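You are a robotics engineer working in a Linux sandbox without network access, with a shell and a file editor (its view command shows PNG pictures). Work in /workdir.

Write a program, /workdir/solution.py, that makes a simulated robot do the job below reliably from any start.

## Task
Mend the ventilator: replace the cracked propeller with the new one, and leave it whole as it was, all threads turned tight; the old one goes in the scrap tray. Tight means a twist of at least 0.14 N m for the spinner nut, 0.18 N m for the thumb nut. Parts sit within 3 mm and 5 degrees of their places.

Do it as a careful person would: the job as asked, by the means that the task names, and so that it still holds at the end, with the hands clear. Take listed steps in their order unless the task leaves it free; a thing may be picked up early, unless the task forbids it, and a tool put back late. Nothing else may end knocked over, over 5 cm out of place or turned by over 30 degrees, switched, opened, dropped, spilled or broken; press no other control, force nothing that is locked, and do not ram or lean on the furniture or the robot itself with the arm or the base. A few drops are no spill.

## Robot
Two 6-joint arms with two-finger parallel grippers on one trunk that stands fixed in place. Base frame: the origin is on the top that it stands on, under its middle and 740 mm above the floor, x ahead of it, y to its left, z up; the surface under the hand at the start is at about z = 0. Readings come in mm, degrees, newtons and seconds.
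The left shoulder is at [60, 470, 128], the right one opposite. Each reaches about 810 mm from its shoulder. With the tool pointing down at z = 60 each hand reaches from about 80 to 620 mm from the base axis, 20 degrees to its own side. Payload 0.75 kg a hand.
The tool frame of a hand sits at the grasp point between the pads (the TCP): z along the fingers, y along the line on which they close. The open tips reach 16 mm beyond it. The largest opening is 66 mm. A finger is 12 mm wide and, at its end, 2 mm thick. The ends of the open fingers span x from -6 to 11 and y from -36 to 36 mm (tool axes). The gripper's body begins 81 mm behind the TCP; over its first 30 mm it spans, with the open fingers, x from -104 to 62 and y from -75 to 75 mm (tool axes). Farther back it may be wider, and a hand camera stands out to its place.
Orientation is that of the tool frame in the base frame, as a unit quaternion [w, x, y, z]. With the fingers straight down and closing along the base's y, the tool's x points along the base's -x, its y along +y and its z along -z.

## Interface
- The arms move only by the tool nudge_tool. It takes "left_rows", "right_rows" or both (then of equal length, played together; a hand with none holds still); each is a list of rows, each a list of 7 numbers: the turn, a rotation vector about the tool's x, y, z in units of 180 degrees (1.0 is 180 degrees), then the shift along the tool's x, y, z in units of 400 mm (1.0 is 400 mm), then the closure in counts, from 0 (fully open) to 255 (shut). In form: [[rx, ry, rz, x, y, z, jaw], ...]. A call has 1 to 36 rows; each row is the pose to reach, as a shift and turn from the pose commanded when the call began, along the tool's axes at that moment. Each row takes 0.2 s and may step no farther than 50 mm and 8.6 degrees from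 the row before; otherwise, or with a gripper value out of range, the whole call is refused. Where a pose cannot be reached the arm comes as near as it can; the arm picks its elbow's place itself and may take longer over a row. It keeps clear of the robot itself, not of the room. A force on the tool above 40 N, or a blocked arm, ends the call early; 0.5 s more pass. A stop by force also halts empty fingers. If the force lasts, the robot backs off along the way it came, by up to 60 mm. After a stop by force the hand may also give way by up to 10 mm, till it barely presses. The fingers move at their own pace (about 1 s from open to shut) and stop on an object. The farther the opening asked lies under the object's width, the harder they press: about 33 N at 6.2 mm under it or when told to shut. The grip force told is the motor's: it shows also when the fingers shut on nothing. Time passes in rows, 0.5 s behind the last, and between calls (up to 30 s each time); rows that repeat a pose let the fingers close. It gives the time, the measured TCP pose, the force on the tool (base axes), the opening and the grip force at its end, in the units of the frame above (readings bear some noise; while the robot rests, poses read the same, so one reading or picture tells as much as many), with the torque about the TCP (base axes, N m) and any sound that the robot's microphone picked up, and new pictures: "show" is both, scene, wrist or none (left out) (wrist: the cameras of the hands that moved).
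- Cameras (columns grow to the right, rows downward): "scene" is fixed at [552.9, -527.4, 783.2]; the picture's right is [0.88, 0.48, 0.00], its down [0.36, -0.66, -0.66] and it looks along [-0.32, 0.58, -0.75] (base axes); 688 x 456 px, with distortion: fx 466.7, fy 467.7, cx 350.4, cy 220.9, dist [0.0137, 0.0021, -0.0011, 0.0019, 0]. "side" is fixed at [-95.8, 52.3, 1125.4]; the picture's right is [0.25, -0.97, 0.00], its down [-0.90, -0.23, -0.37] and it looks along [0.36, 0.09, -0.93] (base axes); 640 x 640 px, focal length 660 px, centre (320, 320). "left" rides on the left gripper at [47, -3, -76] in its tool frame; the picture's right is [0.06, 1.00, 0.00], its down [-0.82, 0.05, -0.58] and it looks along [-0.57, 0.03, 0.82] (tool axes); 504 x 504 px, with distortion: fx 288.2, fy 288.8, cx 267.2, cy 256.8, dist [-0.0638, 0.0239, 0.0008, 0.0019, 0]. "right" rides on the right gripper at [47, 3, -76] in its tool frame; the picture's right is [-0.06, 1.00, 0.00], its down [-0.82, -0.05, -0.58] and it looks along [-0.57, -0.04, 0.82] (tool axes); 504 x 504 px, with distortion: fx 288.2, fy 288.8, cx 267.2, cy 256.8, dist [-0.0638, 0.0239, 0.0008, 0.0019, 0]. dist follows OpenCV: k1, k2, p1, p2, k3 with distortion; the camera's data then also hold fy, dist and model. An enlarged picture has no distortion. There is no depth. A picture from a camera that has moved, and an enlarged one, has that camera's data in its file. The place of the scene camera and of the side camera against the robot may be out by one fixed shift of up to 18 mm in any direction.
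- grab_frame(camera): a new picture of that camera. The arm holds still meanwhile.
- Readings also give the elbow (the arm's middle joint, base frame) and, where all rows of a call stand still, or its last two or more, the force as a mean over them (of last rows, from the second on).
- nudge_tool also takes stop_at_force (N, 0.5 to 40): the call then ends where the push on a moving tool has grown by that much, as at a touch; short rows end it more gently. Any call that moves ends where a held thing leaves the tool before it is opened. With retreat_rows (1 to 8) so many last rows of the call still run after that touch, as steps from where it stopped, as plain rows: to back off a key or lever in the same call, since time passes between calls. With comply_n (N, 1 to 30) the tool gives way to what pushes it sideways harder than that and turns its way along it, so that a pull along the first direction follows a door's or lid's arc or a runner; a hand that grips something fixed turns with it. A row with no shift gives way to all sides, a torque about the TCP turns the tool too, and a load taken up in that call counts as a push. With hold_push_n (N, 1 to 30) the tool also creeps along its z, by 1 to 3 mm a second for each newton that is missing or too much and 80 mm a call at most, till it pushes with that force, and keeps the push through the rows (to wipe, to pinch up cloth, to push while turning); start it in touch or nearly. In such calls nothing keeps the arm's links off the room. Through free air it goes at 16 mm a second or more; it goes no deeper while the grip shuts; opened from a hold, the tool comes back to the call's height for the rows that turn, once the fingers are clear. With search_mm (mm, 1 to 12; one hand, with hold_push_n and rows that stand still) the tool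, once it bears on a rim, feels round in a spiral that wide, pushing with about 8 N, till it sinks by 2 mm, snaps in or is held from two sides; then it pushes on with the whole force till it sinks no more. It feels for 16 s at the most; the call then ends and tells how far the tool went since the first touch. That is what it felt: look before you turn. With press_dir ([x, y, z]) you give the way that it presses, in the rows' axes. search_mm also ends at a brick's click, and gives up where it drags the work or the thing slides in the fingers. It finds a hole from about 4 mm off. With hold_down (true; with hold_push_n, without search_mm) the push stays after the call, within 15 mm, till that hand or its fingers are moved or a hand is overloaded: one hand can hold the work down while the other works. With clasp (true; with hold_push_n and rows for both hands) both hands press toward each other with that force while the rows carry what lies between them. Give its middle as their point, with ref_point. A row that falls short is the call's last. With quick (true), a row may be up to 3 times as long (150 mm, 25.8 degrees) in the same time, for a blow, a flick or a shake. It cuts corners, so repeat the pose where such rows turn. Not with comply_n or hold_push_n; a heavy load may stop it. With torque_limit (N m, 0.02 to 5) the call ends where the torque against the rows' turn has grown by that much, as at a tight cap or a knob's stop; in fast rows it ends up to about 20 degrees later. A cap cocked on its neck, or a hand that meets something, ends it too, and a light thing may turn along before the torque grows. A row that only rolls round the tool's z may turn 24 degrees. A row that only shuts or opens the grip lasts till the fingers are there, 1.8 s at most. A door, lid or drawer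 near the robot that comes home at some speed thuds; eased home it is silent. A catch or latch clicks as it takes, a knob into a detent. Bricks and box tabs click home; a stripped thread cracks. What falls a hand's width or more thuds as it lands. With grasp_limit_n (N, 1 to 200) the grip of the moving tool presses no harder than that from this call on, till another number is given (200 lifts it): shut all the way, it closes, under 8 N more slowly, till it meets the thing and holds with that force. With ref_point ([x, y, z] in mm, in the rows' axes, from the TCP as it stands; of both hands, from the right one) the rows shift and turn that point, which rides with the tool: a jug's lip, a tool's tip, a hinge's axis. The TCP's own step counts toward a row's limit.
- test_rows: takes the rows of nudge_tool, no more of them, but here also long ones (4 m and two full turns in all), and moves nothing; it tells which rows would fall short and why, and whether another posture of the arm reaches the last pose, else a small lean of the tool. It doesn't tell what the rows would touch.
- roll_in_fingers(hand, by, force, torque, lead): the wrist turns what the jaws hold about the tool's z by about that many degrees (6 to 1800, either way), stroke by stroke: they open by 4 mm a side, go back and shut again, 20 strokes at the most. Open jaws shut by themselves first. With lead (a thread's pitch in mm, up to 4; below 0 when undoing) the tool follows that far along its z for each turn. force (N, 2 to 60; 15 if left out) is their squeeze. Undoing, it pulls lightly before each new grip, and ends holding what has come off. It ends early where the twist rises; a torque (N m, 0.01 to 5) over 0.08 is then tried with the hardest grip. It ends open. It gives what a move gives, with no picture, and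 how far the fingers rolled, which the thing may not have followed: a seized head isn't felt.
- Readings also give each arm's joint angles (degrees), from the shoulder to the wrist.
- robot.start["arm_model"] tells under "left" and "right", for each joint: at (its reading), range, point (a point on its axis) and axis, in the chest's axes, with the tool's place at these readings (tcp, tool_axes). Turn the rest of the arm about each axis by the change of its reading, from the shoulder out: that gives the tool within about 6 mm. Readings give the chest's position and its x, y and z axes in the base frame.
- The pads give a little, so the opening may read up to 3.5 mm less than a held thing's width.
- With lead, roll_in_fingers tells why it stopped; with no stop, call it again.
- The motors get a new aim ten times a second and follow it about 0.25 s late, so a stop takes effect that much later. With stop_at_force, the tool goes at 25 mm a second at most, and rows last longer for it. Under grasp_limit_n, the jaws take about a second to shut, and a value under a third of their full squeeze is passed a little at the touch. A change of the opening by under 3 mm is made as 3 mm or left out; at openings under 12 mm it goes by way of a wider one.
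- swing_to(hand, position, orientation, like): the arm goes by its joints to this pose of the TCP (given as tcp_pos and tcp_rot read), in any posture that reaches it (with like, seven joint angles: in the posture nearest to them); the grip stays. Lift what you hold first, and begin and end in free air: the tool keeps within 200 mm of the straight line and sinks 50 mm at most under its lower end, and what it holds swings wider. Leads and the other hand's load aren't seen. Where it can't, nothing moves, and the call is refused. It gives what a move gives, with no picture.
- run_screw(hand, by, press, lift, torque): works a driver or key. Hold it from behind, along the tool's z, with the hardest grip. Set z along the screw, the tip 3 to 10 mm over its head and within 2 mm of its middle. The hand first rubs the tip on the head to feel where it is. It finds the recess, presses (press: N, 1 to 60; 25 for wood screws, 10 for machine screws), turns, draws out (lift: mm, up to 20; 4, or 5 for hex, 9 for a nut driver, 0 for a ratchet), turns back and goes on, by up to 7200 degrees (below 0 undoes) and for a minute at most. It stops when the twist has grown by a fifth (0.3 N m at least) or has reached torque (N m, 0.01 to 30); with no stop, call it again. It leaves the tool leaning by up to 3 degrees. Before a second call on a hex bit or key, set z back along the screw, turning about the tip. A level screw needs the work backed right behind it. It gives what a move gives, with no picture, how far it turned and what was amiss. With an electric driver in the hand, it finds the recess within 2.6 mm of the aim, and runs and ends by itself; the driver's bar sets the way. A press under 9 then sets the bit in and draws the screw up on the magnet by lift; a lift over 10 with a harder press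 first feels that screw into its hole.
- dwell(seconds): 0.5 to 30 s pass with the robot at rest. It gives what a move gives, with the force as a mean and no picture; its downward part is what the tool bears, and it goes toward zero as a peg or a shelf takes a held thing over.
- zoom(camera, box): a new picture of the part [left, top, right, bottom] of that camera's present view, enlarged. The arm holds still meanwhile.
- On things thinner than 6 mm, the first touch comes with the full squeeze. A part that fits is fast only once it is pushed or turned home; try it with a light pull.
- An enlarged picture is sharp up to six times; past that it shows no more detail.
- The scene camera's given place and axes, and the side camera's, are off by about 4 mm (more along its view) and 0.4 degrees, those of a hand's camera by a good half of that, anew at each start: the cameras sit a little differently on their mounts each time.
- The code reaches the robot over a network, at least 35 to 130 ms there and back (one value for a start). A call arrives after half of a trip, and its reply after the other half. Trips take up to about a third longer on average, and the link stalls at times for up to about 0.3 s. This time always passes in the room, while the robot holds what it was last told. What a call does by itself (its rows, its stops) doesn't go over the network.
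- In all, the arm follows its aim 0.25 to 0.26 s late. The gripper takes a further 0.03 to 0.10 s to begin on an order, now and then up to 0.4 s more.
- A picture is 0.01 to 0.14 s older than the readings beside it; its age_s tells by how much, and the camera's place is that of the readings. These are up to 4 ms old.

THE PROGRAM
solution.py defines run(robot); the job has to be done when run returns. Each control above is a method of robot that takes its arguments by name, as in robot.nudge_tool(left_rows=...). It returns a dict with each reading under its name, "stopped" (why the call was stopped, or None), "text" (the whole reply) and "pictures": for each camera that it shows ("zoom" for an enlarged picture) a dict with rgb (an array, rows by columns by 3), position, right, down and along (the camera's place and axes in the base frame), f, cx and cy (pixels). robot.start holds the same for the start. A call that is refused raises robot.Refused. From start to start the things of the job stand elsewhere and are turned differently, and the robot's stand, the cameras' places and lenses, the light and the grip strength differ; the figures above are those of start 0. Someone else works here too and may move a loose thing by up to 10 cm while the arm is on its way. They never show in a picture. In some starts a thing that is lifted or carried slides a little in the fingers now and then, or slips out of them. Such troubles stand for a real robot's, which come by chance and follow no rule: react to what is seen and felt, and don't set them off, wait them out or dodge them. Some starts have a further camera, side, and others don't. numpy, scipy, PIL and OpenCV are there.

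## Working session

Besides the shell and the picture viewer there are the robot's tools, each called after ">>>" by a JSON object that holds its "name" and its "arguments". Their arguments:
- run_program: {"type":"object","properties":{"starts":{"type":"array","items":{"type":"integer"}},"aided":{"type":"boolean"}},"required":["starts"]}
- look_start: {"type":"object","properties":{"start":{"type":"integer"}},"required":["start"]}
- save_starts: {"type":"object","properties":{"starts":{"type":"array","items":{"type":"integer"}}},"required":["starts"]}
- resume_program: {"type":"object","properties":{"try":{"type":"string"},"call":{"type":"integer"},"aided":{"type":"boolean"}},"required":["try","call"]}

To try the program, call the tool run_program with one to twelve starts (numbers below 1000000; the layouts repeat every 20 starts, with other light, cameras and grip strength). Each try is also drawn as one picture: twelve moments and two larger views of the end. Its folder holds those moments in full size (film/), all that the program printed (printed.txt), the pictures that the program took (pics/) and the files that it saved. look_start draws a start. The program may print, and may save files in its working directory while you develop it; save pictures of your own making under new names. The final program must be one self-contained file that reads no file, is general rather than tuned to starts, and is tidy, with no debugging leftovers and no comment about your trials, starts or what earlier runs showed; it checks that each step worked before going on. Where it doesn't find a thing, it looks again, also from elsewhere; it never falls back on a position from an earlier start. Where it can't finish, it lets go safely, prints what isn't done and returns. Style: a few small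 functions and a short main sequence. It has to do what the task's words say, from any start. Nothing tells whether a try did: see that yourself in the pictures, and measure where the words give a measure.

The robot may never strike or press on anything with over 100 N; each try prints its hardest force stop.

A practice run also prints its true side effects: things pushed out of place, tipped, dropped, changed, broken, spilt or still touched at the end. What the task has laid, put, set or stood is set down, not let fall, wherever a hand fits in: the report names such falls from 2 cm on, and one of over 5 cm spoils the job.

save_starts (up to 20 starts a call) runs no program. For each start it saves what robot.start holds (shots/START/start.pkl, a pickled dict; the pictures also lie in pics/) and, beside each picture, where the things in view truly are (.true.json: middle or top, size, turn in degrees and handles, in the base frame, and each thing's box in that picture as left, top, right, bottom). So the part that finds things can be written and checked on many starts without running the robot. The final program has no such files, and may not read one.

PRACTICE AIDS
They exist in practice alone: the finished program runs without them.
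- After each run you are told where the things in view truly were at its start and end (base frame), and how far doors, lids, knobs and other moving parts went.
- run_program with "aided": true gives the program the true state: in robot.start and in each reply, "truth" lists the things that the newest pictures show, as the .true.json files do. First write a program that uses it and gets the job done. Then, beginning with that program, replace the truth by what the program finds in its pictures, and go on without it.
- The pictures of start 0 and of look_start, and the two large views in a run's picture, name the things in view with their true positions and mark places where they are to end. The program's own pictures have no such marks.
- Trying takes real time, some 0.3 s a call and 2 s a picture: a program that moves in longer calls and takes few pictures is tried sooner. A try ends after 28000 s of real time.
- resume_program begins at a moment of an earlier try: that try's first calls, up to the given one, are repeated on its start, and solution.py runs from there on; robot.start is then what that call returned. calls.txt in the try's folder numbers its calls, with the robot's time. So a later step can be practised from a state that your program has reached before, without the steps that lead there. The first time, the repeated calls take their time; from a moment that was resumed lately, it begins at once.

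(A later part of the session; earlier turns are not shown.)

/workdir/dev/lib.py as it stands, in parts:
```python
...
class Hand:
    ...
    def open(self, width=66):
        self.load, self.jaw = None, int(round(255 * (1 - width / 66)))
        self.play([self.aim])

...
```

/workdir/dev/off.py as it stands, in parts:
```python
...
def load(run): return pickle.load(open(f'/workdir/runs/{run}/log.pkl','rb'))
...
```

```bash
cd /workdir; cat dev/job.py; cat dev/dbg.py; cat dev/e13.py; cat dev/mk.sh; cat dev/off.py
```

```text
# ---------------------------------------------------------------- the parts

class Part:
    """A loose part. The tool's point `pad` takes it at its own point `grip`; `seat` is its place on the ventilator."""

    def __init__(self, name, shape, width, grip, seat, entry, pad=(0, 0, 0), pitch=0, tight=0):
        self.name, self.shape, self.width, self.grip, self.pad = name, shape, width, grip, np.array(pad, float)
        self.seat, self.entry, self.pitch, self.tight = np.array(seat, float), entry, pitch, tight
        self.pose, self.fitted, self.error = None, True, None

    def grasp(self, R, above=0):
        return Pose(self.pose(self.grip) - R @ self.pad + above * UP, R)


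CLEAR = 160
STROKE = 165
THREAD_TURNS = 6
ROLL_FRICTION = 0.05


class Job:
    def __init__(self, robot):
        self.robot, self.left, self.right = robot, Hand(robot, 'left'), Hand(robot, 'right')
        self.thumb = Part('thumb nut', THUMB_NUT, 25.7, (0, 0, 21), (-107, 0, 90), 104, pitch=1.0, tight=0.18)
        self.spinner = Part('spinner nut', SPINNER, 30, (0, 0, 20.5), (0, 0, 70), 84, pitch=1.25, tight=0.14)
        self.panel = Part('louvre panel', PANEL, 13.5, (-7, 0, 38), (0, 0, 85), 104)
        self.old = Part('cracked propeller', OLD_PROPELLER, 37.5, (0, 0, 28.5), (0, 0, 38), 84, pad=(3.5, 0, 10))
        self.new = Part('new propeller', NEW_PROPELLER, 37.5, (0, 0, 28.5), (0, 0, 38), 84, pad=(3.5, 0, 10))
        self.new.fitted = False
        self.fan = self.tray = None
        self.lean = 0

    # ------------------------------------------------------------ finding

    def lookout(self, hand, point, height):
        """A pose within reach from which the hand's camera has `point` in clear view."""
        R = DOWN if hand is self.left else hand.facing(point)
        pose = Pose(raised(point, height) + 30 * R[:, 0], R)
        while hand.stretch(pose) > REACH:
            pose = pose.moved(-5 * UP if pose.p[2] > CLEAR + 15 else 5 * unit(raised(hand.shoulder - pose.p, 0)))
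        return pose

    def seek(self, hand, name, shape, around, height, span=160):
        """Looks for a thing from above `around` and then from the places round about."""
        for offset in ((0, 0), (-110, 0), (0, 110), (0, -110), (90, 0), (-110, 110), (-110, -110)):
            spot = around.moved((*offset, 0))
            hand.travel(self.lookout(hand, spot.p, height), CLEAR)
            seen = hand.look().find(shape, spot, span)
            if seen:
                return seen.levelled(around.p[2]) if shape.rounded else hand.level_on(seen, around.p[2])
        raise Trouble(f'the {name} is nowhere to be seen')

    def register(self, hand, shape, known):
        seen = hand.look().fit(shape, known) or hand.look().find(shape, known, 30)
        if not seen or np.linalg.norm(seen.p - known.p) > 30:
            raise Trouble('the ventilator cannot be made out')
        hand.correct(seen, known)

    def survey(self):
        for hand, spot in ((self.right, (190, -290, 0)), (self.left, (200, 70, 0))):
            for offset in ((0, 0, 0), (0, -40, 0), (-40, 40, 0), (40, 40, 0)):
                hand.travel(self.lookout(hand, np.add(spot, offset), 290), 270)
                if hand.calibrate():
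                    break
            else:
                raise Trouble(f'the {hand.name} camera does not show its fingers')
        seen = self.seek(self.left, 'ventilator', PANEL, Pose((250, 60, 85)), 290, 230)
        self.fan = self.seek(self.left, 'ventilator', PANEL, seen.moved(seen.R @ (-70, 0, 0)), 200, 90).levelled(0)
        self.new.pose = Pose((170, -170, 0))
        for part in (self.thumb, self.spinner, self.panel, self.old):
            part.pose = self.fan @ Pose(part.seat)
        top = self.fan((0, 0, CLEAR))
        self.lean = next(a for a in range(45) if a == 44 or self.right.stretch(Pose(top, self.right.facing(top, a))) < REACH)

    # ------------------------------------------------------------ picking up and setting down

    def attitude(self, part, point):
        """How the tool is turned to handle the part at `point`."""
        if part in (self.old, self.new):
            return self.right.facing(point, self.lean)
        return (part.pose.R if part is self.panel else self.fan.R) @ DOWN

    def take(self, hand, part):
        hand.open(part.width + 15)
        hand.settle(part.grasp(self.attitude(part, part.pose.p)), part.pad)
        hand.close(part)

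    def fetch(self, hand, part):
        """Picks a part off the table, looking again on the way in case it has been moved."""
        if hand.load is part:
            return
        hand.open()
        part.pose = self.seek(hand, part.name, part.shape, part.pose, 200)
        for above in (70, 30):
            for _ in range(3):
                hand.travel(part.grasp(self.attitude(part, part.pose.p), above), 100)
                seen = hand.look().find(part.shape, part.pose, 20)
                if not seen:
                    raise Trouble(f'the {part.name} is no longer where it was')
                before, part.pose = part.pose, seen.levelled(0) if part.shape.rounded else hand.level_on(seen, 0)
                if apart(before.p, part.pose.p) < 6:
                    break
        self.take(hand, part)
        hand.move(hand.pose.moved(30 * UP), 10)
        self.check_hold(hand)

    def check_hold(self, hand):
        """Measures how the part sits in the fingers."""
        part = hand.load
        seen = hand.look().fit(part.shape, hand.pose @ hand.held, UPRIGHT if part.shape.rounded else FREE)
        if seen:
            hand.held = hand.pose.inverse() @ seen
        return seen

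    def foot(self, hand):
        return hand.pose(hand.held.p)

    def lower(self, hand, point, R):
        """Presses the held part down toward `point` and gives how far above it it stays."""
        hand.move(hand.holding(point - 4 * UP, R), 5, press=True)
        return self.foot(hand)[2] - point[2]

    def let_go(self, hand):
        part = hand.load
        part.pose = (hand.pose @ hand.held).levelled(self.foot(hand)[2])
        hand.relax()
        hand.open(part.width + 15)
        hand.move(hand.pose.moved(35 * UP), 12)

    def set_down(self, hand, spots, R=None):
        part = hand.load
        for spot in spots:
            tool = self.attitude(part, spot)
            hand.travel(hand.holding(spot + 25 * UP, tool), hand.holding(116 * UP, tool).p[2])
            self.check_hold(hand)
            if self.lower(hand, spot, tool) < 6:
                self.let_go(hand)
                part.pose = part.pose.levelled(spot[2])
                return
        raise Trouble(f'there is no room to set the {part.name} down')

    def insert(self, hand):
        """Sets the held part over its stud or shaft and slides it down till it rests."""
        part = hand.load
        seat = self.fan(part.seat)
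        R = self.fan.R @ hand.held.R.T if part is self.panel else self.attitude(part, seat)
        hand.error = part.error
        hand.travel(hand.holding(raised(seat, part.entry + 14), R), hand.holding(118 * UP, R).p[2])
        for radius, angle in [(0, 0), (0, 0)] + [(r, a) for r in (1.8, 3.4) for a in range(0, 360, 60)]:
            self.check_hold(hand)
            R = self.fan.R @ hand.held.R.T if part is self.panel else R
            aim = seat + turn(angle * UP) @ (radius, 0, 0)
            hand.settle(hand.holding(raised(aim, part.entry + 4), R), hand.held.p, 0.4)
            if self.lower(hand, raised(aim, part.entry - 6.5), R) < (1.2 if part.pitch else 2.5) and \
                    (part.pitch or self.lower(hand, seat, R) < 3):
                part.fitted = True
                return
            hand.move(hand.holding(raised(seat, part.entry + 10), R), 8)
        raise Trouble(f'the {part.name} does not go on')

    # ------------------------------------------------------------ nuts

    def regrip(self, nut, turns, wrist):
        """Lets go of the nut, winds the wrist to `wrist` and takes the nut again, which stands `turns` off its seat."""
        hand = self.left
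        hand.relax()
        hand.open(nut.width + 10)
        hand.wind_to(wrist)
        nut.pose = Pose(self.fan(nut.seat) + np.clip(turns, 0, THREAD_TURNS) * nut.pitch * UP)
        goal = nut.grasp(hand.holding(nut.pose.p, hand.pose.R).R)
        if abs(goal.p[2] - hand.pose.p[2]) > 2.5 or hand.pose.tilt > 1.5:
            hand.settle(goal, within=1.2)
        hand.trim(goal.p, within=1.2)
        hand.close(nut)

    def unscrew(self, nut):
        hand = self.left
        self.take(hand, nut)
        wrist, turns = hand.wrist, 0
        for _ in range(14):
            self.regrip(nut, turns, STROKE)
            hand.wind_to(-STROKE)
            turns += STROKE / 180
            if turns > THREAD_TURNS:
                before = hand.pose
                hand.move(before.moved(10 * UP), press=True)
                if hand.pose.p[2] - before.p[2] > 4.5:
                    hand.move(Pose(raised(before.p, CLEAR - 15), before.R), 8)
                    nut.fitted = False
                    hand.wind_to(wrist)
                    return
        raise Trouble(f'the {nut.name} does not come off')

    def screw_on(self, nut):
        hand = self.left
        wrist, turns, idle = hand.wrist, THREAD_TURNS, [ROLL_FRICTION]
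        hand.relax()
        hand.move(hand.pose.moved(-UP), press=True)
        for _ in range(12):
            before = hand.wrist
            stopped = hand.wind_to(STROKE, step=23.5 if turns > 1.2 else 9.6, torque_limit=0.1)
            turns -= (hand.wrist - before) / 360
            if not stopped:
                idle.append(hand.twist)
            elif self.tighten(nut, np.median(idle)):
                self.let_go(hand)
                hand.wind_to(wrist)
                return
            self.regrip(nut, turns, -STROKE)
        raise Trouble(f'the {nut.name} does not tighten')

    def tighten(self, nut, idle):
        """Turns on in small steps till the twist is well over the nut's due, or the fingers slip at no less than that."""
        hand, twists = self.left, []
        if hand.wrist > STROKE - 40:
            self.regrip(nut, 0, 0)
        for _ in range(12):
            hand.roll(3)
            twists.append(hand.twist - idle)
            if len(twists) > 1 and np.mean(twists[-2:]) > 1.6 * nut.tight:
                return True
        return np.sort(twists)[-4:].mean() > 1.2 * nut.tight

    # ------------------------------------------------------------ the steps

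    def over(self, hand, part, shape, known):
        """Comes to stand over a fitted part, with the arm corrected by the sight of the ventilator."""
        hand.open()
        R = self.attitude(part, self.fan(part.seat))
        for back, above in ((30, 60), (5, 30)):
            goal = Pose(self.fan(part.seat + part.grip) - R @ part.pad + above * UP + back * unit(raised(R[:, 0], 0)), R)
            hand.travel(goal.moved(min(CLEAR + 10 - goal.p[2], 0) * UP), CLEAR)
            self.register(hand, shape, known)

    def remove_thumb_nut(self):
        if self.thumb.fitted:
            self.over(self.left, self.thumb, PANEL, self.panel.pose)
            self.unscrew(self.thumb)
        self.fetch(self.left, self.thumb)
        self.set_down(self.left, [self.fan((-65, y, 0)) for y in (180, 230)])

    def remove_panel(self):
        if self.panel.fitted:
            self.over(self.left, self.panel, PANEL, self.panel.pose)
            self.take(self.left, self.panel)
            self.panel.fitted = False
            self.left.move(self.left.pose.moved(31 * UP), 6)
        self.fetch(self.left, self.panel)
        self.set_down(self.left, [np.array([self.fan.p[0] - 265, y, 0]) for y in (200, 240)])

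    def remove_spinner(self):
        if self.spinner.fitted:
            self.over(self.left, self.thumb, HOUSING, self.fan)
            self.thumb.error = self.left.error
            self.over(self.left, self.spinner, HOUSING, self.fan)
            self.spinner.error = self.panel.error = self.left.error
            self.unscrew(self.spinner)
        self.fetch(self.left, self.spinner)
        self.set_down(self.left, [self.fan((10, y, 0)) for y in (180, 230)])
        self.left.travel(Pose(self.fan((-100, 230, 200)), DOWN), CLEAR)

    def scrap_propeller(self):
        hand = self.right
        if self.old.fitted:
            self.tray = self.seek(hand, 'scrap tray', TRAY, Pose(self.fan((60, -240, 0))), 230)
            away = hand.error
            self.over(hand, self.old, HOUSING, self.fan)
            self.new.error = hand.error
            self.take(hand, self.old)
            self.old.fitted = False
            hand.move(hand.pose.moved(78 * UP), 6)
            hand.error = away
        self.fetch(hand, self.old)
        self.set_down(hand, [self.tray((0, 0, 4))])

    def fit_propeller(self):
        self.fetch(self.right, self.new)
        self.insert(self.right)
        self.let_go(self.right)
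        self.right.travel(self.lookout(self.right, np.array([190, -290, 0]), 250), CLEAR)

    def fit_spinner(self):
        self.fetch(self.left, self.spinner)
        self.insert(self.left)
        self.screw_on(self.spinner)

    def fit_panel(self):
        self.fetch(self.left, self.panel)
        self.insert(self.left)
        self.let_go(self.left)

    def fit_thumb_nut(self):
        self.fetch(self.left, self.thumb)
        self.insert(self.left)
        self.screw_on(self.thumb)
        self.left.travel(Pose(self.fan((-150, 200, 220)), DOWN), CLEAR)


STEPS = ['survey', 'remove_thumb_nut', 'remove_panel', 'remove_spinner', 'scrap_propeller',
         'fit_propeller', 'fit_spinner', 'fit_panel', 'fit_thumb_nut']
import pickle, base64, zlib
np.set_printoptions(precision=2, suppress=True, linewidth=220)
LOG=[]; TAG=['']; CALLS=[0]; LAST=[None]
class Counted:
    def __init__(s,robot): s._r=robot
    def __getattr__(s,n):
        a=getattr(s._r,n)
        if n in ('start','Refused'): return a
        def f(**k):
            CALLS[0]+=1
            LAST[0]=a(**k); return LAST[0]
        return f
def freeze(o):
    if isinstance(o,Counted): return ('@robot',)
    if isinstance(o,Shape): return ('@shape',_names()[id(o)])
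    if type(o).__name__ in ('Pose','Hand','Job','Part'): return ('@obj',type(o).__name__,id(o),{k:freeze(v) for k,v in o.__dict__.items()})
    if isinstance(o,dict): return {k:freeze(v) for k,v in o.items() if k not in ('pictures','truth','arm_model')}
    if isinstance(o,list): return [freeze(v) for v in o]
    if isinstance(o,np.ndarray): return ('@arr',o.tolist())
    if isinstance(o,np.generic): return o.item()
    return o
def thaw(o,robot,seen):
    if isinstance(o,tuple) and o and o[0]=='@robot': return robot
    if isinstance(o,tuple) and o and o[0]=='@shape': return globals()[o[1]]
    if isinstance(o,tuple) and o and o[0]=='@arr': return np.array(o[1])
    if isinstance(o,tuple) and o and o[0]=='@obj':
        if o[2] not in seen:
            x=seen[o[2]]=object.__new__(globals()[o[1]]); x.__dict__.update(thaw(o[3],robot,seen))
        return seen[o[2]]
    if isinstance(o,dict): return {k:thaw(v,robot,seen) for k,v in o.items()}
    if isinstance(o,list): return [thaw(v,robot,seen) for v in o]
    return o
def checkpoint(tag,state):
    open(f'ck_{tag}.txt','w').write(base64.b64encode(zlib.compress(pickle.dumps((CALLS[0],tag,freeze(state))))).decode())
    print('CHECKPOINT',tag,'call',CALLS[0])
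def restore(robot):
    n,tag,s=pickle.loads(zlib.decompress(base64.b64decode(STATE))); CALLS[0]=n
    return tag,thaw(s,robot,{})
def record(hand,picture,view):
    LOG.append(dict(tag=TAG[0],pic=picture,hand=hand.name,q=hand.q,error=hand.error.copy(),w=hand.width,cam=(view.pose.p,view.pose.R),mount=(hand.mount.p,hand.mount.R),p=hand.pose.p,R=hand.pose.R))
def save(): pickle.dump(LOG,open('log.pkl','wb'))
def truth(r):
    t=r['truth']; t=t['things'] if isinstance(t,dict) else t
    return {x['name']:x for x in t if 'centre' in x}
def tshow(robot,*names,cam='scene'):
    r=robot.grab_frame(camera=cam)
    if 'truth' not in r: return {}
    T=truth(r)
    for n in names:
        if n in T: print('   truth',n,T[n]['centre'],'yaw',T[n]['yaw'],'tilt',T[n]['tilt'],T[n]['foot_top_z'])
    return T
def show(h,tag=''):
    r=h.reply; P=h.pose
    print(f'{tag:10s} t={r["clock"]} p',P.p,'rot',turn_of(P.R@DOWN.T),'F',h.force,'M',np.array(r[h.name+'_moment']),'w',h.width,'g',r[h.name+'_grip_force'],'q6 %.1f'%h.q[5],'a-q',h.aim-h.q,r['stopped'] or '')
def extra(r):
    for l in r['text'].split('\n'):
        if not l.startswith(('left_','right_','chest','clock','left joints','right joints')): print('   >',l)
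def snap(h,tag):
    TAG[0]=tag; v=h.look(); TAG[0]=''; return v
def other(robot,cam,tag,box=None):
    r=robot.zoom(camera=cam,box=box) if box else robot.grab_frame(camera=cam)
    LOG.append(dict(tag=tag,pic=r['pictures']['zoom' if box else cam])); return r

# ---- hooks
import time
def _hook(cls,name,before=None,after=None):
    f=getattr(cls,name)
    def g(self,*a,**k):
        if before: before(self,*a,**k)
        r=f(self,*a,**k)
        if after: after(self,r,*a,**k)
        return r
    setattr(cls,name,g)
TRUTH={}
def _look(h,view):
    pic=LAST[0]['pictures'][h.name]; record(h,pic,view); LOG[-1]['tag']=TAG[0]; view.idx=len(LOG)-1
    if 'truth' in LAST[0]:
        T=truth(LAST[0]); TRUTH.clear(); TRUTH.update(T); LOG[-1]['truth']=T
    if h.load: LOG[-1]['held']=(h.load.name,h.held.p,h.held.R)
_hook(Hand,'look',after=_look)
def _names():
    return {id(v):k for k,v in globals().items() if isinstance(v,Shape)}
TN={'THUMB_NUT':'thumb nut','SPINNER':'spinner nut','PANEL':'louvre panel','NEW_PROPELLER':'propeller','OLD_PROPELLER':'cracked propeller','TRAY':'scrap tray'}
DEPTH=[0]
def _rep(kind):
    def after(v,r,shape,start,*a,**k):
        if kind=='find': DEPTH[0]=0
        if DEPTH[0]: return
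        n=_names()[id(shape)]; t=TRUTH.get(TN.get(n))
        ts='' if not t else f" truth {t['centre'][:2]} foot {t['foot_top_z'][0]} tilt {t['tilt']} yaw {t['yaw']}"
        if LOG: LOG[-1].setdefault('fits',[]).append((n,(start.p,start.R),r and (r.p,r.R)))
        print(f'   {kind} #{getattr(v,"idx","?")} {n}',(f'{r.p} rot {turn_of(r.R)} moved {r.p-start.p} hits {r.hits} {r.share:.2f}' if r else 'NONE')+ts)
    return after
_hook(View,'fit',after=_rep('fit')); _hook(View,'find',before=lambda *a,**k:DEPTH.__setitem__(0,1),after=_rep('find'))
def _mv(h,r,goal,*a,**k):
    P=h.pose; print(f"  {h.name[0]} move t={h.reply['clock']} c{CALLS[0]} to {goal.p} miss {P.p-goal.p} rot {turn_of(P.R@goal.R.T)} F {h.force} w {h.width}",'PRESS' if k.get('press') else '')
_hook(Hand,'move',after=_mv)
_hook(Hand,'trim',after=lambda h,r,point,tip=(0,0,0),*a,**k:print(f"  {h.name[0]} trim c{CALLS[0]} miss {h.pose(tip)-point}"))
_hook(Hand,'roll',after=lambda h,r,d,**k:print(f"  {h.name[0]} roll {d:.0f} t={h.reply['clock']} q6 {h.q[5]:.1f} a-q {h.aim[5]-h.q[5]:.2f} Mz {h.twist} p {h.pose.p} F {h.force} w {h.width}",r or '') if h.load else None)
_hook(Hand,'close',after=lambda h,r,part:print(f"  {h.name[0]} close {part.name} w {h.width} g {h.reply[h.name+'_grip_force']} held {h.held.p}"))
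_hook(Hand,'correct',after=lambda h,r,*a,**k:print(f"  {h.name[0]} error {h.error} thing {r.p}"))
def _snd(h,r,*a,**k):
    for l in h.reply['text'].split('\n'):
        if 'sound' in l or 'heard' in l or l.startswith('stopped'): print('   >>',l)
_hook(Hand,'send',after=_snd)
_hook(Job,'tighten',after=lambda j,r,nut,idle:print('  TIGHTEN',nut.name,r,'idle',idle))
def run(robot):
    robot=Counted(robot)
    try:
        first,job=restore(robot) if STATE else (STEPS[0],Job(robot))
        for s in STEPS[STEPS.index(first):]:
            TAG[0]=s; checkpoint(s,job)
            for k in range(2):
                try: getattr(job,s)(); break
                except (Trouble,robot.Refused) as e:
                    print('TROUBLE',e); checkpoint('trouble',job); r=other(robot,'scene','trouble')
                    if 'truth' in r: print({k:(t['centre'],t['tilt']) for k,t in truth(r).items()})
            else: print('GAVE UP'); return
        print('DONE')
    finally: save()
#!/bin/bash
# mk.sh experiment.py [checkpoint file]
cd /workdir
{ cat dev/lib.py; [ -f dev/job.py ] && cat dev/job.py; cat dev/dbg.py; if [ -n "$2" ]; then echo "STATE='$(cat $2)'"; else echo "STATE=None"; fi; cat dev/$1; } > solution.py
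python3 -c "import ast;ast.parse(open('/workdir/solution.py').read())"
# offline helpers
import sys,pickle,os
exec(open('/workdir/dev/lib.py').read())
if os.path.exists('/workdir/dev/job.py'): exec(open('/workdir/dev/job.py').read())
sys.path.insert(0,'/workdir/dev')
from sheet import sheet
np.set_printoptions(precision=2, suppress=True, linewidth=220)
def load(run): return pickle.load(open(f'/workdir/runs/{run}/log.pkl','rb'))
def getview(l):
    v=View(l['pic'])
    if 'cam' in l: v.pose=Pose(*l['cam'])
    v.tag=l['tag']
    if 'p' in l: v.tool=Pose(l['p'],l['R'])
    return v
def views(run,*tags):
    L=load(run); return [getview(L[t] if isinstance(t,int) else [l for l in L if l['tag']==t][0]) for t in tags]
def draw(v,items,k=2,crop=None,solids=()):
    im=cv2.resize(v.rgb[:,:,::-1].copy(),None,fx=k,fy=k,interpolation=cv2.INTER_CUBIC)
    for it in items:
        e,pose=it[:2]; col=it[2] if len(it)>2 else (255,0,255)
        e=np.atleast_2d(np.array(e,float))
        uv=v.project(pose(e[:,:3]))
        for p in (uv+0.5)*k-0.5:
            if np.abs(p).max()<1e4: cv2.circle(im,tuple((p*16).astype(int)),20,col,-1,cv2.LINE_AA,4)
    if crop is not None:
        c=((v.project(np.array(crop[0],float))+0.5)*k).astype(int); r=int(crop[1]*k)
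        im=cv2.copyMakeBorder(im,r,r,r,r,cv2.BORDER_CONSTANT); c=np.clip(c,0,np.array(v.size)*k); im=im[c[1]:c[1]+2*r,c[0]:c[0]+2*r].copy()
    cv2.putText(im,v.tag,(5,15),0,0.5,(255,255,0),1)
    return im

def bundle(vs,model,par,poses,prior,slack,reaches=(6,4,3,2,2,2)):
    par=np.array(par,float); p0=par.copy(); X=np.zeros((len(vs),6)); prior=np.array(prior,float); slack=np.array(slack,float)
    for reach in reaches:
        sh=model(par)
        M=[v.match(sh,P.moved(x[:3],x[3:]),reach,v.image(sh,0.7)) for v,x,P in zip(vs,X,poses)]
        def res(z):
            e=model(z[:len(par)]).edges; out=[]
            for v,x,P,(s,f,uv,ac) in zip(vs,z[len(par):].reshape(-1,6),poses,M):
                out.append(((v.project(P.moved(x[:3],x[3:])(e[f,:3]))-uv[f])*ac[f]).sum(1))
            return out
        def cost(z):
            k=max(reach/5,0.7); r=np.concatenate(res(z))/k
            return np.r_[k*np.sign(r)*np.sqrt(np.log1p(r*r)),(z[len(par):].reshape(-1,6)/slack).ravel(),(z[:len(par)]-p0)/prior]
        z=least_squares(cost,np.r_[par,X.ravel()],method='lm').x; par,X=z[:len(par)],z[len(par):].reshape(-1,6)
    for v,x,r,m in zip(vs,X,res(z),M): print(v.tag,x,'hits',(abs(r)<1).sum(),'of',m[0].sum(),'med',np.median(abs(r)).round(2))
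    print('par',par)
    return par,[P.moved(x[:3],x[3:]) for x,P in zip(X,poses)]
```

```bash
cd /workdir; ls runs; for s in 1 4 8; do echo == $s; grep -E "fit #|find #|error|CHECK|TROUBLE|>>" runs/023_start$s/printed.txt | cut -c1-220 | head -50; done
```

```text
002_start13
003_start0
005_start6
006_start4
006_start8
007_start10
008_start10
009_start10
010_start0
011_start0
012_start0
013_start0
014_start0
015_start0
016_start0
017_start0
018_start0
019_start0
020_start0
021_start0
022_start0
023_start1
023_start13
023_start4
023_start8
== 1
CHECKPOINT survey call 0
   fit #0 FINGERS NONE
   fit #0 FINGERS [ 4.44 -0.29  0.1 ] rot [-0. -0. -0.] moved [ 4.44 -0.29  0.1 ] hits 68 1.00
   fit #0 FINGERS [ 4.44 -0.29  0.1 ] rot [-0. -0. -0.] moved [ 4.44 -0.29  0.1 ] hits 68 1.00
   fit #0 FINGERS [ 4.44 -0.29  0.1 ] rot [-0. -0. -0.] moved [ 4.44 -0.29  0.1 ] hits 68 1.00
   fit #1 FINGERS [-0.31 -0.76  1.9 ] rot [ 0.  0. -0.] moved [-0.31 -0.76  1.9 ] hits 68 1.00
   fit #1 FINGERS [-0.31 -0.76  1.9 ] rot [ 0.  0. -0.] moved [-0.31 -0.76  1.9 ] hits 68 1.00
   fit #1 FINGERS [-0.31 -0.76  1.9 ] rot [ 0.  0. -0.] moved [-0.31 -0.76  1.9 ] hits 68 1.00
   fit #1 FINGERS [-0.31 -0.76  1.9 ] rot [ 0.  0. -0.] moved [-0.31 -0.76  1.9 ] hits 68 1.00
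   find #2 PANEL [413.82 103.45  80.69] rot [ 0.25  1.66 -0.68] moved [163.82  43.45  -4.31] hits 374 0.85 truth [407.0, 100.0] foot 85.0 tilt 0 yaw -90.0
  l error [ 0.    0.27 -0.16 -1.54 -0.95  0.01] thing [425.72 102.06  85.  ]
   find #3 PANEL [426.   103.46  84.5 ] rot [ 0.1   0.14 -0.08] moved [70.27  1.18 -0.5 ] hits 355 0.90 truth [407.0, 100.0] foot 85.0 tilt 0 yaw -90.0
  l error [ 0.    0.27 -0.21 -1.59 -1.06  0.01] thing [426.72 102.95  85.  ]
CHECKPOINT remove_thumb_nut call 8
   fit #4 PANEL [426.95 102.68  85.06] rot [ 0.02 -0.05 -0.12] moved [ 0.23 -0.28  0.06] hits 358 0.89 truth [407.0, 100.0] foot 85.0 tilt 0 yaw -90.0
  l error [-0.02  0.22 -0.15 -1.53 -1.06  0.03] thing [426.72 102.95  85.  ]
   fit #5 PANEL [426.94 103.22  85.  ] rot [-0.07  0.06 -0.01] moved [ 0.21  0.26 -0.  ] hits 324 0.88 truth [407.0, 100.0] foot 85.0 tilt 0 yaw -90.0
  l error [ 0.06  0.24 -0.16 -1.62 -1.05  0.06] thing [426.72 102.95  85.  ]
   fit #6 THUMB_NUT [360.92 283.35  25.22] rot [  -0.28   -0.07 -140.56] moved [-0.31 -0.24 -0.11] hits 53 1.00 truth [356.0, 280.0] foot 25.0 tilt 2 yaw -69.0
CHECKPOINT remove_panel call 64
   fit #7 PANEL [426.33 103.86  84.8 ] rot [ 0.08  0.04 -0.13] moved [-0.4  0.9 -0.2] hits 296 0.90 truth [407.0, 100.0] foot 85.0 tilt 0 yaw -90.0
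  l error [ 0.08  0.38 -0.42 -1.59 -1.01  0.13] thing [426.72 102.95  85.  ]
   fit #8 PANEL [426.8  103.06  85.18] rot [-0.11 -0.06 -0.08] moved [0.07 0.11 0.18] hits 246 0.87 truth [407.0, 100.0] foot 85.0 tilt 0 yaw -90.0
  l error [ 0.11  0.52 -0.64 -1.62 -0.82  0.16] thing [426.72 102.95  85.  ]
   fit #9 PANEL [162.77 199.03  26.34] rot [-0.21  0.1  -0.01] moved [ 0.07 -0.3  -0.19] hits 117 0.94 truth [144.0, 199.0] foot 24.0 tilt 0 yaw -90.0
CHECKPOINT remove_spinner call 81
   fit #10 HOUSING [426.8  101.27  -1.29] rot [ 0.08 -0.   -0.12] moved [ 0.08 -1.68 -1.29] hits 216 1.00
  l error [-0.03  0.14 -0.34 -1.58 -0.81  0.06] thing [426.72 102.95   0.  ]
   fit #11 HOUSING [427.45 103.37   0.4 ] rot [-0.02 -0.09 -0.06] moved [0.73 0.42 0.4 ] hits 198 0.95
  l error [ 0.03  0.21 -0.39 -1.52 -0.76  0.09] thing [426.72 102.95  -0.  ]
   fit #12 HOUSING [425.95 104.12  -0.07] rot [ 0.02 -0.05 -0.13] moved [-0.77  1.17 -0.07] hits 140 1.00
  l error [ 0.03  0.57 -1.01 -1.47 -0.48  0.14] thing [426.72 102.95  -0.  ]
   fit #13 HOUSING [427.02 103.13   0.  ] rot [-0.06  0.01 -0.12] moved [0.29 0.18 0.  ] hits 99 1.00
  l error [ 0.09  0.6  -1.06 -1.52 -0.43  0.26] thing [426.72 102.95  -0.  ]
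   fit #14 SPINNER [436.11 281.52  28.65] rot [   0.11   -0.61 -151.43] moved [-1.11 -0.28  0.11] hits 41 0.98 truth [429.0, 279.0] foot 28.0 tilt 1 yaw -76.0
CHECKPOINT scrap_propeller call 149
   find #15 TRAY [ 536.27 -146.71    1.15] rot [-1.73 -4.8  -0.42] moved [49.87 -9.59  1.15] hits 96 0.92 truth [520.0, -150.0] foot 0.0 tilt 0 yaw -90.0
  r error [ 0.   -0.77  0.74  4.4   2.76 -0.05] thing [ 500.54 -135.79    0.  ]
   fit #16 HOUSING NONE
   find #17 HOUSING [395.25 108.94  -1.74] rot [-0.01  0.01  0.14] moved [-31.48   5.98  -1.74] hits 84 0.83
TROUBLE the ventilator cannot be made out
CHECKPOINT trouble call 156
   find #19 TRAY [ 501.26 -135.37    0.3 ] rot [ 0.17 -0.02  0.59] moved [14.86  1.76  0.3 ] hits 99 0.95 truth [520.0, -150.0] foot 0.0 tilt 0 yaw -90.0
  r error [ 0.   -0.77  0.78  4.28  2.84 -0.05] thing [ 501.17 -136.52   -0.  ]
   fit #20 HOUSING NONE
   find #21 HOUSING [395.38 107.45  -2.2 ] rot [-0.13 -0.11  0.34] moved [-31.34   4.49  -2.2 ] hits 89 0.84
TROUBLE the ventilator cannot be made out
CHECKPOINT trouble call 165
== 4
CHECKPOINT survey call 0
   fit #0 FINGERS [-2.08 -0.61  2.52] rot [ 0.  0. -0.] moved [-2.08 -0.61  2.52] hits 56 0.82
   fit #0 FINGERS [-2.08 -0.61  2.52] rot [ 0.  0. -0.] moved [-2.08 -0.61  2.52] hits 56 0.82
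   fit #0 FINGERS [-2.08 -0.61  2.52] rot [ 0.  0. -0.] moved [-2.08 -0.61  2.52] hits 56 0.82
   fit #0 FINGERS [-2.08 -0.61  2.52] rot [ 0.  0. -0.] moved [-2.08 -0.61  2.52] hits 56 0.82
   fit #1 FINGERS [0.54 0.89 0.93] rot [-0.  0.  0.] moved [0.54 0.89 0.93] hits 67 0.99
   fit #1 FINGERS [0.54 0.89 0.93] rot [-0.  0.  0.] moved [0.54 0.89 0.93] hits 67 0.99
   fit #1 FINGERS [0.54 0.89 0.93] rot [-0.  0.  0.] moved [0.54 0.89 0.93] hits 67 0.99
   fit #1 FINGERS [0.54 0.89 0.93] rot [-0.  0.  0.] moved [0.54 0.89 0.93] hits 67 0.99
   find #2 PANEL [233.52  49.98  86.39] rot [ 0.74 -2.92  6.15] moved [-16.48 -10.02   1.39] hits 394 0.98 truth [207.0, 50.0] foot 85.0 tilt 0 yaw -90.0
  l error [ 0.    0.12  0.09  3.18  0.02 -0.  ] thing [213.24  42.93  85.  ]
   find #3 PANEL [209.47  52.08  85.39] rot [-0.41  0.19  5.01] moved [65.95 15.39  0.39] hits 366 0.93 truth [207.0, 50.0] foot 85.0 tilt 0 yaw -90.0
  l error [ 0.    0.15  0.19  2.95  0.28 -0.  ] thing [210.43  54.19  85.  ]
CHECKPOINT remove_thumb_nut call 8
   fit #4 PANEL [210.47  58.55  84.92] rot [-0.04  0.13  5.09] moved [ 0.04  4.36 -0.08] hits 378 0.91 truth [207.0, 50.0] foot 85.0 tilt 0 yaw -90.0
  l error [ 0.11  1.02 -1.01  2.82  0.66  0.05] thing [210.43  54.19  85.  ]
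   fit #5 PANEL [211.46  51.26  84.93] rot [ 0.02 -0.02  4.93] moved [ 1.02 -2.93 -0.07] hits 319 0.87 truth [207.0, 50.0] foot 85.0 tilt 0 yaw -90.0
  l error [ 0.2   0.46 -0.22  2.84  0.4   0.21] thing [210.43  54.19  85.  ]
   fit #6 THUMB_NUT [129.33 227.93  24.45] rot [  -0.13   -0.31 -106.67] moved [-0.9   0.31 -0.48] hits 44 0.85 truth [136.0, 234.0] foot 24.0 tilt 1 yaw -34.0
CHECKPOINT remove_panel call 67
   fit #7 PANEL NONE truth [208.0, 50.0] foot 85.0 tilt 0 yaw -90.0
   find #8 PANEL [211.74  46.69  84.54] rot [ 0.12 -0.22  4.93] moved [ 1.3  -7.5  -0.46] hits 297 0.93 truth [208.0, 50.0] foot 85.0 tilt 0 yaw -90.0
  l error [-0.05 -1.1   1.92  3.08 -0.25  0.02] thing [210.43  54.19  85.  ]
   fit #9 PANEL [209.64  51.4   85.18] rot [0.13 0.   5.09] moved [-0.79 -2.79  0.18] hits 237 0.88 truth [208.0, 50.0] foot 85.0 tilt 0 yaw -90.0
  l error [-0.28 -1.68  2.82  3.12 -0.69 -0.31] thing [210.43  54.19  85.  ]
TROUBLE the left arm was stopped: stopped in row 14 (left hand): the held thing left the tool; the commanded pose is now the measured one
CHECKPOINT trouble call 80
   fit #11 PANEL NONE truth [-61.0, 192.0] foot 4.0 tilt 3 yaw -90.0
   fit #12 PANEL NONE truth [-61.0, 232.0] foot 12.0 tilt 2 yaw -90.0
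TROUBLE there is no room to set the louvre panel down
CHECKPOINT trouble call 89
== 8
CHECKPOINT survey call 0
   fit #0 FINGERS [ 1.73 -0.33 -1.96] rot [ 0.  0. -0.] moved [ 1.73 -0.33 -1.96] hits 67 0.99
   fit #0 FINGERS [ 1.73 -0.33 -1.96] rot [ 0.  0. -0.] moved [ 1.73 -0.33 -1.96] hits 67 0.99
   fit #0 FINGERS [ 1.73 -0.33 -1.96] rot [ 0.  0. -0.] moved [ 1.73 -0.33 -1.96] hits 67 0.99
   fit #0 FINGERS [ 1.73 -0.33 -1.96] rot [ 0.  0. -0.] moved [ 1.73 -0.33 -1.96] hits 67 0.99
   fit #1 FINGERS [-1.6  -0.56 -1.74] rot [-0.  0.  0.] moved [-1.6  -0.56 -1.74] hits 56 0.82
   fit #1 FINGERS [-1.6  -0.56 -1.74] rot [-0.  0.  0.] moved [-1.6  -0.56 -1.74] hits 56 0.82
   fit #1 FINGERS [-1.6  -0.56 -1.74] rot [-0.  0.  0.] moved [-1.6  -0.56 -1.74] hits 56 0.82
   fit #1 FINGERS [-1.6  -0.56 -1.74] rot [-0.  0.  0.] moved [-1.6  -0.56 -1.74] hits 56 0.82
   find #2 PANEL [398.16  37.67  70.97] rot [-0.45  4.88 -5.13] moved [148.16 -22.33 -14.03] hits 411 0.91 truth [407.0, 50.0] foot 85.0 tilt 0 yaw -90.0
  l error [ 0.    0.53 -0.28 -4.92 -1.74  0.04] thing [434.71  42.64  85.  ]
   find #3 PANEL [437.14  51.6   84.51] rot [-0.31 -0.1  -3.41] moved [72.29  4.65 -0.49] hits 358 0.91 truth [407.0, 50.0] foot 85.0 tilt 0 yaw -90.0
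  l error [ 0.    0.41 -0.21 -5.02 -1.39  0.04] thing [436.37  53.72  85.  ]
CHECKPOINT remove_thumb_nut call 8
   fit #4 PANEL [434.98  50.14  85.41] rot [ 0.03 -0.02 -3.53] moved [-1.39 -3.58  0.41] hits 362 0.90 truth [407.0, 50.0] foot 85.0 tilt 0 yaw -90.0
  l error [-0.36 -0.07  0.63 -4.98 -1.76 -0.19] thing [436.37  53.72  85.  ]
   fit #5 PANEL [436.98  55.92  85.2 ] rot [ 0.03 -0.05 -3.38] moved [0.62 2.2  0.2 ] hits 326 0.89 truth [407.0, 50.0] foot 85.0 tilt 0 yaw -90.0
  l error [-0.19  0.26  0.1  -4.93 -1.57 -0.04] thing [436.37  53.72  85.  ]
   fit #6 THUMB_NUT [381.32 236.06  25.64] rot [  -0.06   -0.18 -142.02] moved [-0.4  -0.33 -0.08] hits 47 0.89 truth [371.0, 223.0] foot 26.0 tilt 0 yaw -65.0
CHECKPOINT remove_panel call 66
   fit #7 PANEL NONE truth [407.0, 50.0] foot 85.0 tilt 0 yaw -90.0
   find #8 PANEL [437.09  60.87  84.53] rot [ 0.07  0.03 -3.3 ] moved [ 0.72  7.14 -0.47] hits 284 0.87 truth [407.0, 50.0] foot 85.0 tilt 0 yaw -90.0
  l error [ 0.33  2.15 -3.44 -4.91 -0.03  0.38] thing [436.36  53.73  85.  ]
   fit #9 PANEL [435.79  56.63  84.5 ] rot [-0.03 -0.11 -3.46] moved [-0.57  2.9  -0.5 ] hits 241 0.85 truth [407.0, 50.0] foot 85.0 tilt 0 yaw -90.0
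  l error [ 0.46  3.78 -6.63 -4.85  1.55  0.58] thing [436.35  53.74  84.99]
   fit #10 PANEL [173.34 197.14  29.92] rot [-1.01 -0.09 -3.48] moved [ 0.42 -1.14  1.45] hits 103 0.92 truth [142.0, 220.0] foot 15.0 tilt 1 yaw -90.0
TROUBLE the left arm was stopped: stopped in row 10 (left hand): the force on the tool passed its limit at 46 N (the readings are from after the stop); the commanded pose is now the measured one
CHECKPOINT trouble call 83
   fit #12 PANEL [168.42 201.89  23.36] rot [ 1.29  0.89 -3.4 ] moved [-0.29  0.44  0.75] hits 101 0.93 truth [138.0, 225.0] foot 7.0 tilt 2 yaw -90.0
TROUBLE the left arm was stopped: stopped in row 8 (left hand): the force on the tool passed its limit at 46 N (the readings are from after the stop); the commanded pose is now the measured one
CHECKPOINT trouble call 87
```

```bash
cd /workdir; grep -E "fit #|find #|error|CHECK|TROUBLE|>>" runs/023_start13/printed.txt | cut -c1-220; python3 -c "
import pickle,pprint
s=pickle.load(open('shots/0/start.pkl','rb'))
pprint.pprint(s['arm_model'],width=200)
print(s.keys())
"
```

```text
CHECKPOINT survey call 0
   fit #0 FINGERS [-0.56  0.54 -0.47] rot [ 0.  0. -0.] moved [-0.56  0.54 -0.47] hits 68 1.00
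   fit #0 FINGERS [-0.56  0.54 -0.47] rot [ 0.  0. -0.] moved [-0.56  0.54 -0.47] hits 68 1.00
   fit #0 FINGERS [-0.56  0.54 -0.47] rot [ 0.  0. -0.] moved [-0.56  0.54 -0.47] hits 68 1.00
   fit #0 FINGERS [-0.56  0.54 -0.47] rot [ 0.  0. -0.] moved [-0.56  0.54 -0.47] hits 68 1.00
   fit #1 FINGERS [-1.2  0.8  0.7] rot [ 0. -0. -0.] moved [-1.2  0.8  0.7] hits 68 1.00
   fit #1 FINGERS [-1.2  0.8  0.7] rot [ 0. -0. -0.] moved [-1.2  0.8  0.7] hits 68 1.00
   fit #1 FINGERS [-1.2  0.8  0.7] rot [ 0. -0. -0.] moved [-1.2  0.8  0.7] hits 68 1.00
   fit #1 FINGERS [-1.2  0.8  0.7] rot [ 0. -0. -0.] moved [-1.2  0.8  0.7] hits 68 1.00
   find #2 PANEL [332.25  -7.12  90.47] rot [ 0.46 -3.53 -1.71] moved [ 82.25 -67.12   5.47] hits 336 0.92 truth [307.0, 0.0] foot 85.0 tilt 0 yaw -90.0
  l error [ 0.   -0.17  0.21  3.63  0.89 -0.03] thing [305.86 -11.17  85.  ]
   find #3 PANEL [307.9  -10.82  85.13] rot [-0.08  0.02 -3.04] moved [71.94 -3.24  0.13] hits 350 0.89 truth [307.0, 0.0] foot 85.0 tilt 0 yaw -90.0
  l error [ 0.   -0.16  0.23  3.59  0.93 -0.03] thing [308.04 -10.45  85.  ]
CHECKPOINT remove_thumb_nut call 8
   fit #4 PANEL [307.76 -11.48  84.96] rot [-0.06  0.01 -3.05] moved [-0.29 -1.04 -0.04] hits 349 0.87 truth [307.0, 0.0] foot 85.0 tilt 0 yaw -90.0
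  l error [-0.05 -0.31  0.47  3.57  0.9  -0.07] thing [308.04 -10.45  85.  ]
   fit #5 PANEL [308.12  -9.79  85.21] rot [ 0.01 -0.09 -3.05] moved [0.08 0.66 0.21] hits 317 0.86 truth [307.0, 0.0] foot 85.0 tilt 0 yaw -90.0
  l error [-0.06 -0.15  0.2   3.66  1.02 -0.08] thing [308.04 -10.45  85.  ]
   fit #6 THUMB_NUT [253.51 172.75  26.28] rot [  -0.08   -0.5  -124.68] moved [ 0.22  0.07 -0.56] hits 52 0.98 truth [263.0, 178.0] foot 26.0 tilt 1 yaw -70.0
CHECKPOINT remove_panel call 69
   fit #7 PANEL [308.28  -8.    84.66] rot [ 0.1   0.03 -3.01] moved [ 0.23  2.45 -0.34] hits 295 0.90 truth [308.0, 0.0] foot 85.0 tilt 0 yaw -90.0
  l error [ 0.06  0.38 -0.8   3.67  1.38  0.02] thing [308.04 -10.45  85.  ]
   fit #8 PANEL [307.87  -9.56  85.13] rot [-0.05 -0.08 -3.02] moved [-0.17  0.89  0.13] hits 250 0.86 truth [308.0, 0.0] foot 85.0 tilt 0 yaw -90.0
  l error [ 0.06  0.79 -1.51  3.72  1.76  0.01] thing [308.04 -10.45  85.  ]
   fit #9 PANEL [ 44.72 199.35  25.23] rot [ 0.01  0.6  -2.45] moved [-0.28  0.23 -0.25] hits 105 0.88 truth [41.0, 208.0] foot 21.0 tilt 1 yaw -89.0
CHECKPOINT remove_spinner call 87
   fit #10 HOUSING [307.59 -15.92  -1.01] rot [-0.06  0.11 -3.02] moved [-0.45 -5.47 -1.01] hits 213 0.99
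  l error [-0.05 -0.38  0.24  3.6   1.22 -0.12] thing [308.04 -10.45   0.  ]
   fit #11 HOUSING [308.39  -9.39   0.06] rot [ 0.05 -0.02 -3.05] moved [0.34 1.06 0.06] hits 198 0.94
  l error [-0.   -0.22 -0.02  3.63  1.28 -0.06] thing [308.04 -10.45  -0.  ]
   fit #12 HOUSING [307.55  -7.95   0.29] rot [-0.02 -0.18 -3.15] moved [-0.49  2.5   0.29] hits 136 0.98
  l error [-0.04  0.7  -1.59  3.79  2.03  0.03] thing [308.04 -10.45  -0.  ]
   fit #13 HOUSING [308.33  -9.53  -0.2 ] rot [ 0.04  0.04 -2.91] moved [ 0.29  0.92 -0.2 ] hits 88 0.95
  l error [ 0.04  0.81 -1.83  3.77  2.1  -0.02] thing [308.04 -10.45  -0.  ]
   fit #14 SPINNER [326.   171.29  25.74] rot [  -0.     -0.12 -135.02] moved [-1.11 -0.28  0.64] hits 40 0.95 truth [332.0, 184.0] foot 24.0 tilt 2 yaw -51.0
CHECKPOINT scrap_propeller call 157
   find #15 TRAY [ 415.58 -243.17   -0.17] rot [ 1.43 -0.3  -2.65] moved [60.33 10.12 -0.17] hits 98 0.93 truth [420.0, -250.0] foot 0.0 tilt 0 yaw -90.0
  r error [ 0.   -0.18 -0.01 -0.95  1.3   0.01] thing [ 412.35 -254.39   -0.  ]
   fit #16 HOUSING [318.26  -5.6   -0.8 ] rot [-0.08  0.58 -2.52] moved [10.22  4.85 -0.8 ] hits 108 0.81
  r error [ 1.15 -2.62  3.91 -1.43 -0.48  1.73] thing [308.04 -10.45   0.  ]
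   fit #17 HOUSING [307.31  -7.65   1.46] rot [ 0.14  0.01 -3.11] moved [-0.73  2.8   1.46] hits 67 0.84
  r error [ 0.97 -2.94  4.74 -1.5  -0.89  1.5 ] thing [308.04 -10.45   0.  ]
   fit #18 OLD_PROPELLER NONE truth [418.0, -251.0] foot 34.0 tilt 1 yaw -117.0
CHECKPOINT fit_propeller call 179
   find #19 NEW_PROPELLER [ 149.98 -218.55   -0.85] rot [-0.12  0.65 -2.79] moved [-20.02 -48.55  -0.85] hits 209 0.97 truth [156.0, -215.0] foot 0.0 tilt 0 yaw 114.0
  r error [ 0.   -0.28 -0.1  -1.53  1.17  0.  ] thing [ 154.46 -218.17    0.  ]
   find #20 NEW_PROPELLER [ 156.12 -219.18    0.12] rot [-0.11 -0.08 -3.13] moved [ 1.66 -1.    0.12] hits 201 0.90 truth [156.0, -215.0] foot 0.0 tilt 0 yaw 114.0
  r error [ 0.   -0.26 -0.09 -1.41  1.07  0.  ] thing [ 155.7  -218.58    0.  ]
   find #21 NEW_PROPELLER [ 156.1  -219.      0.11] rot [-0.07 -0.07 -3.26] moved [ 0.4  -0.42  0.11] hits 174 0.87 truth [156.0, -215.0] foot 0.0 tilt 0 yaw 114.0
  r error [ 0.   -0.25 -0.08 -1.31  1.    0.  ] thing [ 155.81 -218.65    0.  ]
   fit #22 NEW_PROPELLER [ 156.83 -217.59   30.52] rot [ 0.15 -0.2  -3.78] moved [ 0.43 -0.21  0.37] hits 104 0.72 truth [157.0, -214.0] foot 30.0 tilt 0 yaw 114.0
   fit #23 NEW_PROPELLER [307.64 -11.05  87.32] rot [ -1.22   0.57 -10.82] moved [-0.03 -0.04 -0.05] hits 114 0.79 truth [318.0, -2.0] foot 84.0 tilt 1 yaw 107.0
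CHECKPOINT fit_spinner call 207
   find #24 SPINNER [327.9 167.4   0. ] rot [  -0.      0.   -135.15] moved [-1.72 -0.34  0.  ] hits 54 1.00 truth [335.0, 181.0] foot 0.0 tilt 0 yaw -51.0
   find #25 SPINNER [329.28 167.82   0.  ] rot [  -0.      0.   -135.15] moved [1.39 0.41 0.  ] hits 49 0.94 truth [335.0, 181.0] foot 0.0 tilt 0 yaw -51.0
   find #26 SPINNER [329.54 167.48   0.  ] rot [  -0.      0.   -135.15] moved [ 0.26 -0.34  0.  ] hits 51 0.94 truth [335.0, 181.0] foot 0.0 tilt 0 yaw -51.0
   fit #27 SPINNER [330.11 166.16  29.64] rot [   0.17   -0.07 -135.36] moved [-0.23 -0.4   0.5 ] hits 42 1.00 truth [336.0, 179.0] foot 29.0 tilt 0 yaw -52.0
   fit #28 SPINNER [308.11 -10.46  91.66] rot [   0.31    0.53 -134.91] moved [-0.2   0.    0.69] hits 39 1.00 truth [321.0, 0.0] foot 91.0 tilt 1 yaw -71.0
   fit #29 SPINNER [308.31 -11.64  96.  ] rot [  -0.07   -0.41 -135.  ] moved [ 0.01 -0.06 -0.01] hits 39 1.00 truth [320.0, -2.0] foot 96.0 tilt 0 yaw -71.0
   >> stopped in row 33 (left hand): the torque grew by the amount asked; the commanded pose is now the measured one
CHECKPOINT fit_panel call 293
   find #30 PANEL [ 45.01 195.89   5.61] rot [ 0.09  0.08 -2.59] moved [0.23 0.46 5.61] hits 404 0.97 truth [41.0, 205.0] foot 0.0 tilt 0 yaw -90.0
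  l error [ 0.04  1.31 -1.21  3.67  0.9  -0.01] thing [ 45.19 193.18   0.  ]
   find #31 PANEL [ 45.32 194.74  -0.45] rot [-0.03  0.02 -2.65] moved [ 0.13  1.57 -0.45] hits 324 0.94 truth [41.0, 205.0] foot 0.0 tilt 0 yaw -90.0
  l error [ 0.04  1.26 -1.26  3.66  1.03 -0.01] thing [ 45.43 194.98  -0.  ]
   find #32 PANEL [ 45.27 195.46  -0.2 ] rot [ 0.03  0.02 -2.63] moved [-0.16  0.47 -0.2 ] hits 250 0.90 truth [41.0, 205.0] foot 0.0 tilt 0 yaw -90.0
  l error [ 0.04  1.23 -1.28  3.62  1.05 -0.01] thing [ 45.38 195.33  -0.  ]
   fit #33 PANEL [ 44.5  189.1   32.57] rot [-0.88  0.15  0.85] moved [-0.17 -1.66 -0.37] hits 118 0.90 truth [41.0, 198.0] foot 31.0 tilt 1 yaw -86.0
   fit #34 PANEL [314.19  -1.65 123.98] rot [-0.07  1.05 -2.98] moved [-0.09  0.1   0.03] hits 112 0.85 truth [314.0, 8.0] foot 121.0 tilt 1 yaw -90.0
CHECKPOINT fit_thumb_nut call 328
   find #35 THUMB_NUT [259.03 163.57  -0.  ] rot [   0.     -0.   -124.72] moved [ 3.95 -7.14 -0.  ] hits 66 1.00 truth [265.0, 176.0] foot 0.0 tilt 0 yaw -70.0
   find #36 THUMB_NUT [259.98 163.93   0.  ] rot [  -0.      0.   -124.72] moved [0.94 0.36 0.  ] hits 66 1.00 truth [265.0, 176.0] foot 0.0 tilt 0 yaw -70.0
   find #37 THUMB_NUT [260.19 163.74   0.  ] rot [  -0.     -0.   -124.72] moved [ 0.22 -0.19  0.  ] hits 57 0.86 truth [265.0, 176.0] foot 0.0 tilt 0 yaw -70.0
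   fit #38 THUMB_NUT [259.41 164.22  33.15] rot [   0.33   -0.36 -124.8 ] moved [-1.03  0.33  1.97] hits 51 0.96 truth [266.0, 176.0] foot 31.0 tilt 1 yaw -71.0
   fit #39 THUMB_NUT [205.91  -5.8  114.44] rot [   0.37    0.44 -124.9 ] moved [-0.04  0.02 -0.05] hits 36 0.68 truth [219.0, -1.0] foot 113.0 tilt 0 yaw -71.0
   >> stopped in row 3 (left hand): the torque grew by the amount asked; the commanded pose is now the measured one
{'left': {'at': [59.69, 12.4, 0.0, 57.08, 0.03, 111.15, 59.52],
          'axis': [[0.0, 0.0, -1.0], [0.8633, 0.5047, 0.0], [0.0, 0.0, 0.0], [0.8633, 0.5047, 0.0], [-0.4727, 0.8085, -0.3506], [0.8634, 0.5046, -0.0005], [0.0059, -0.0092, 0.9999]],
          'point': [[60.0, 470.0, -48.0], [60.0, 470.0, 0.0], [60.0, 470.0, 0.0], [121.9, 364.2, 280.2], [216.4, 202.5, 350.4], [263.7, 121.6, 385.4], [263.1, 122.6, 280.7]],
          'range': [[-175.0, 175.0], [-104.0, 70.0], [0.0, 0.0], [2.0, 178.0], [-175.0, 175.0], [-105.0, 126.0], [-175.0, 175.0]],
          'slides': [False, False, False, False, False, False, False],
          'tcp': [262.6, 123.5, 185.7],
          'tool_axes': [[-1.0, 0.0023, 0.0051], [0.0023, 1.0, 0.0091], [-0.0051, 0.0091, -0.9999]]},
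 'right': {'at': [60.46, 19.12, 0.0, 54.79, -0.07, 106.68, 60.31],
           'axis': [[0.0, 0.0, 1.0], [-0.87, 0.493, 0.0], [0.0, 0.0, 0.0], [-0.87, 0.493, 0.0], [0.4737, 0.836, 0.2771], [-0.8699, 0.4932, -0.0011], [-0.0042, -0.0096, -0.9999]],
           'point': [[60.0, -470.0, -48.0], [60.0, -470.0, 0.0], [60.0, -470.0, 0.0], [136.2, -335.6, 264.0], [230.9, -168.4, 319.4], [278.3, -84.8, 347.1], [277.8, -85.8, 242.4]],
           'range': [[-175.0, 175.0], [-104.0, 70.0], [0.0, 0.0], [2.0, 178.0], [-175.0, 175.0], [-105.0, 126.0], [-175.0, 175.0]],
           'slides': [False, False, False, False, False, False, False],
           'tcp': [277.5, -86.7, 147.4],
           'tool_axes': [[-1.0, -0.0016, 0.0034], [-0.0016, 1.0, -0.0095], [-0.0034, -0.0096, -0.9999]]}}
dict_keys(['stopped', 'text', 'clock', 'left_tcp_pos', 'left_tcp_rot', 'left_force', 'left_moment', 'left_width', 'left_grip_force', 'left_joint angles', 'left_elbow', 'right_tcp_pos', 'right_tcp_rot', 'right_force', 'right_moment', 'right_width', 'right_grip_force', 'right_joint angles', 'right_elbow', 'chest position', 'chest axes', 'pictures', 'arm_model'])
```

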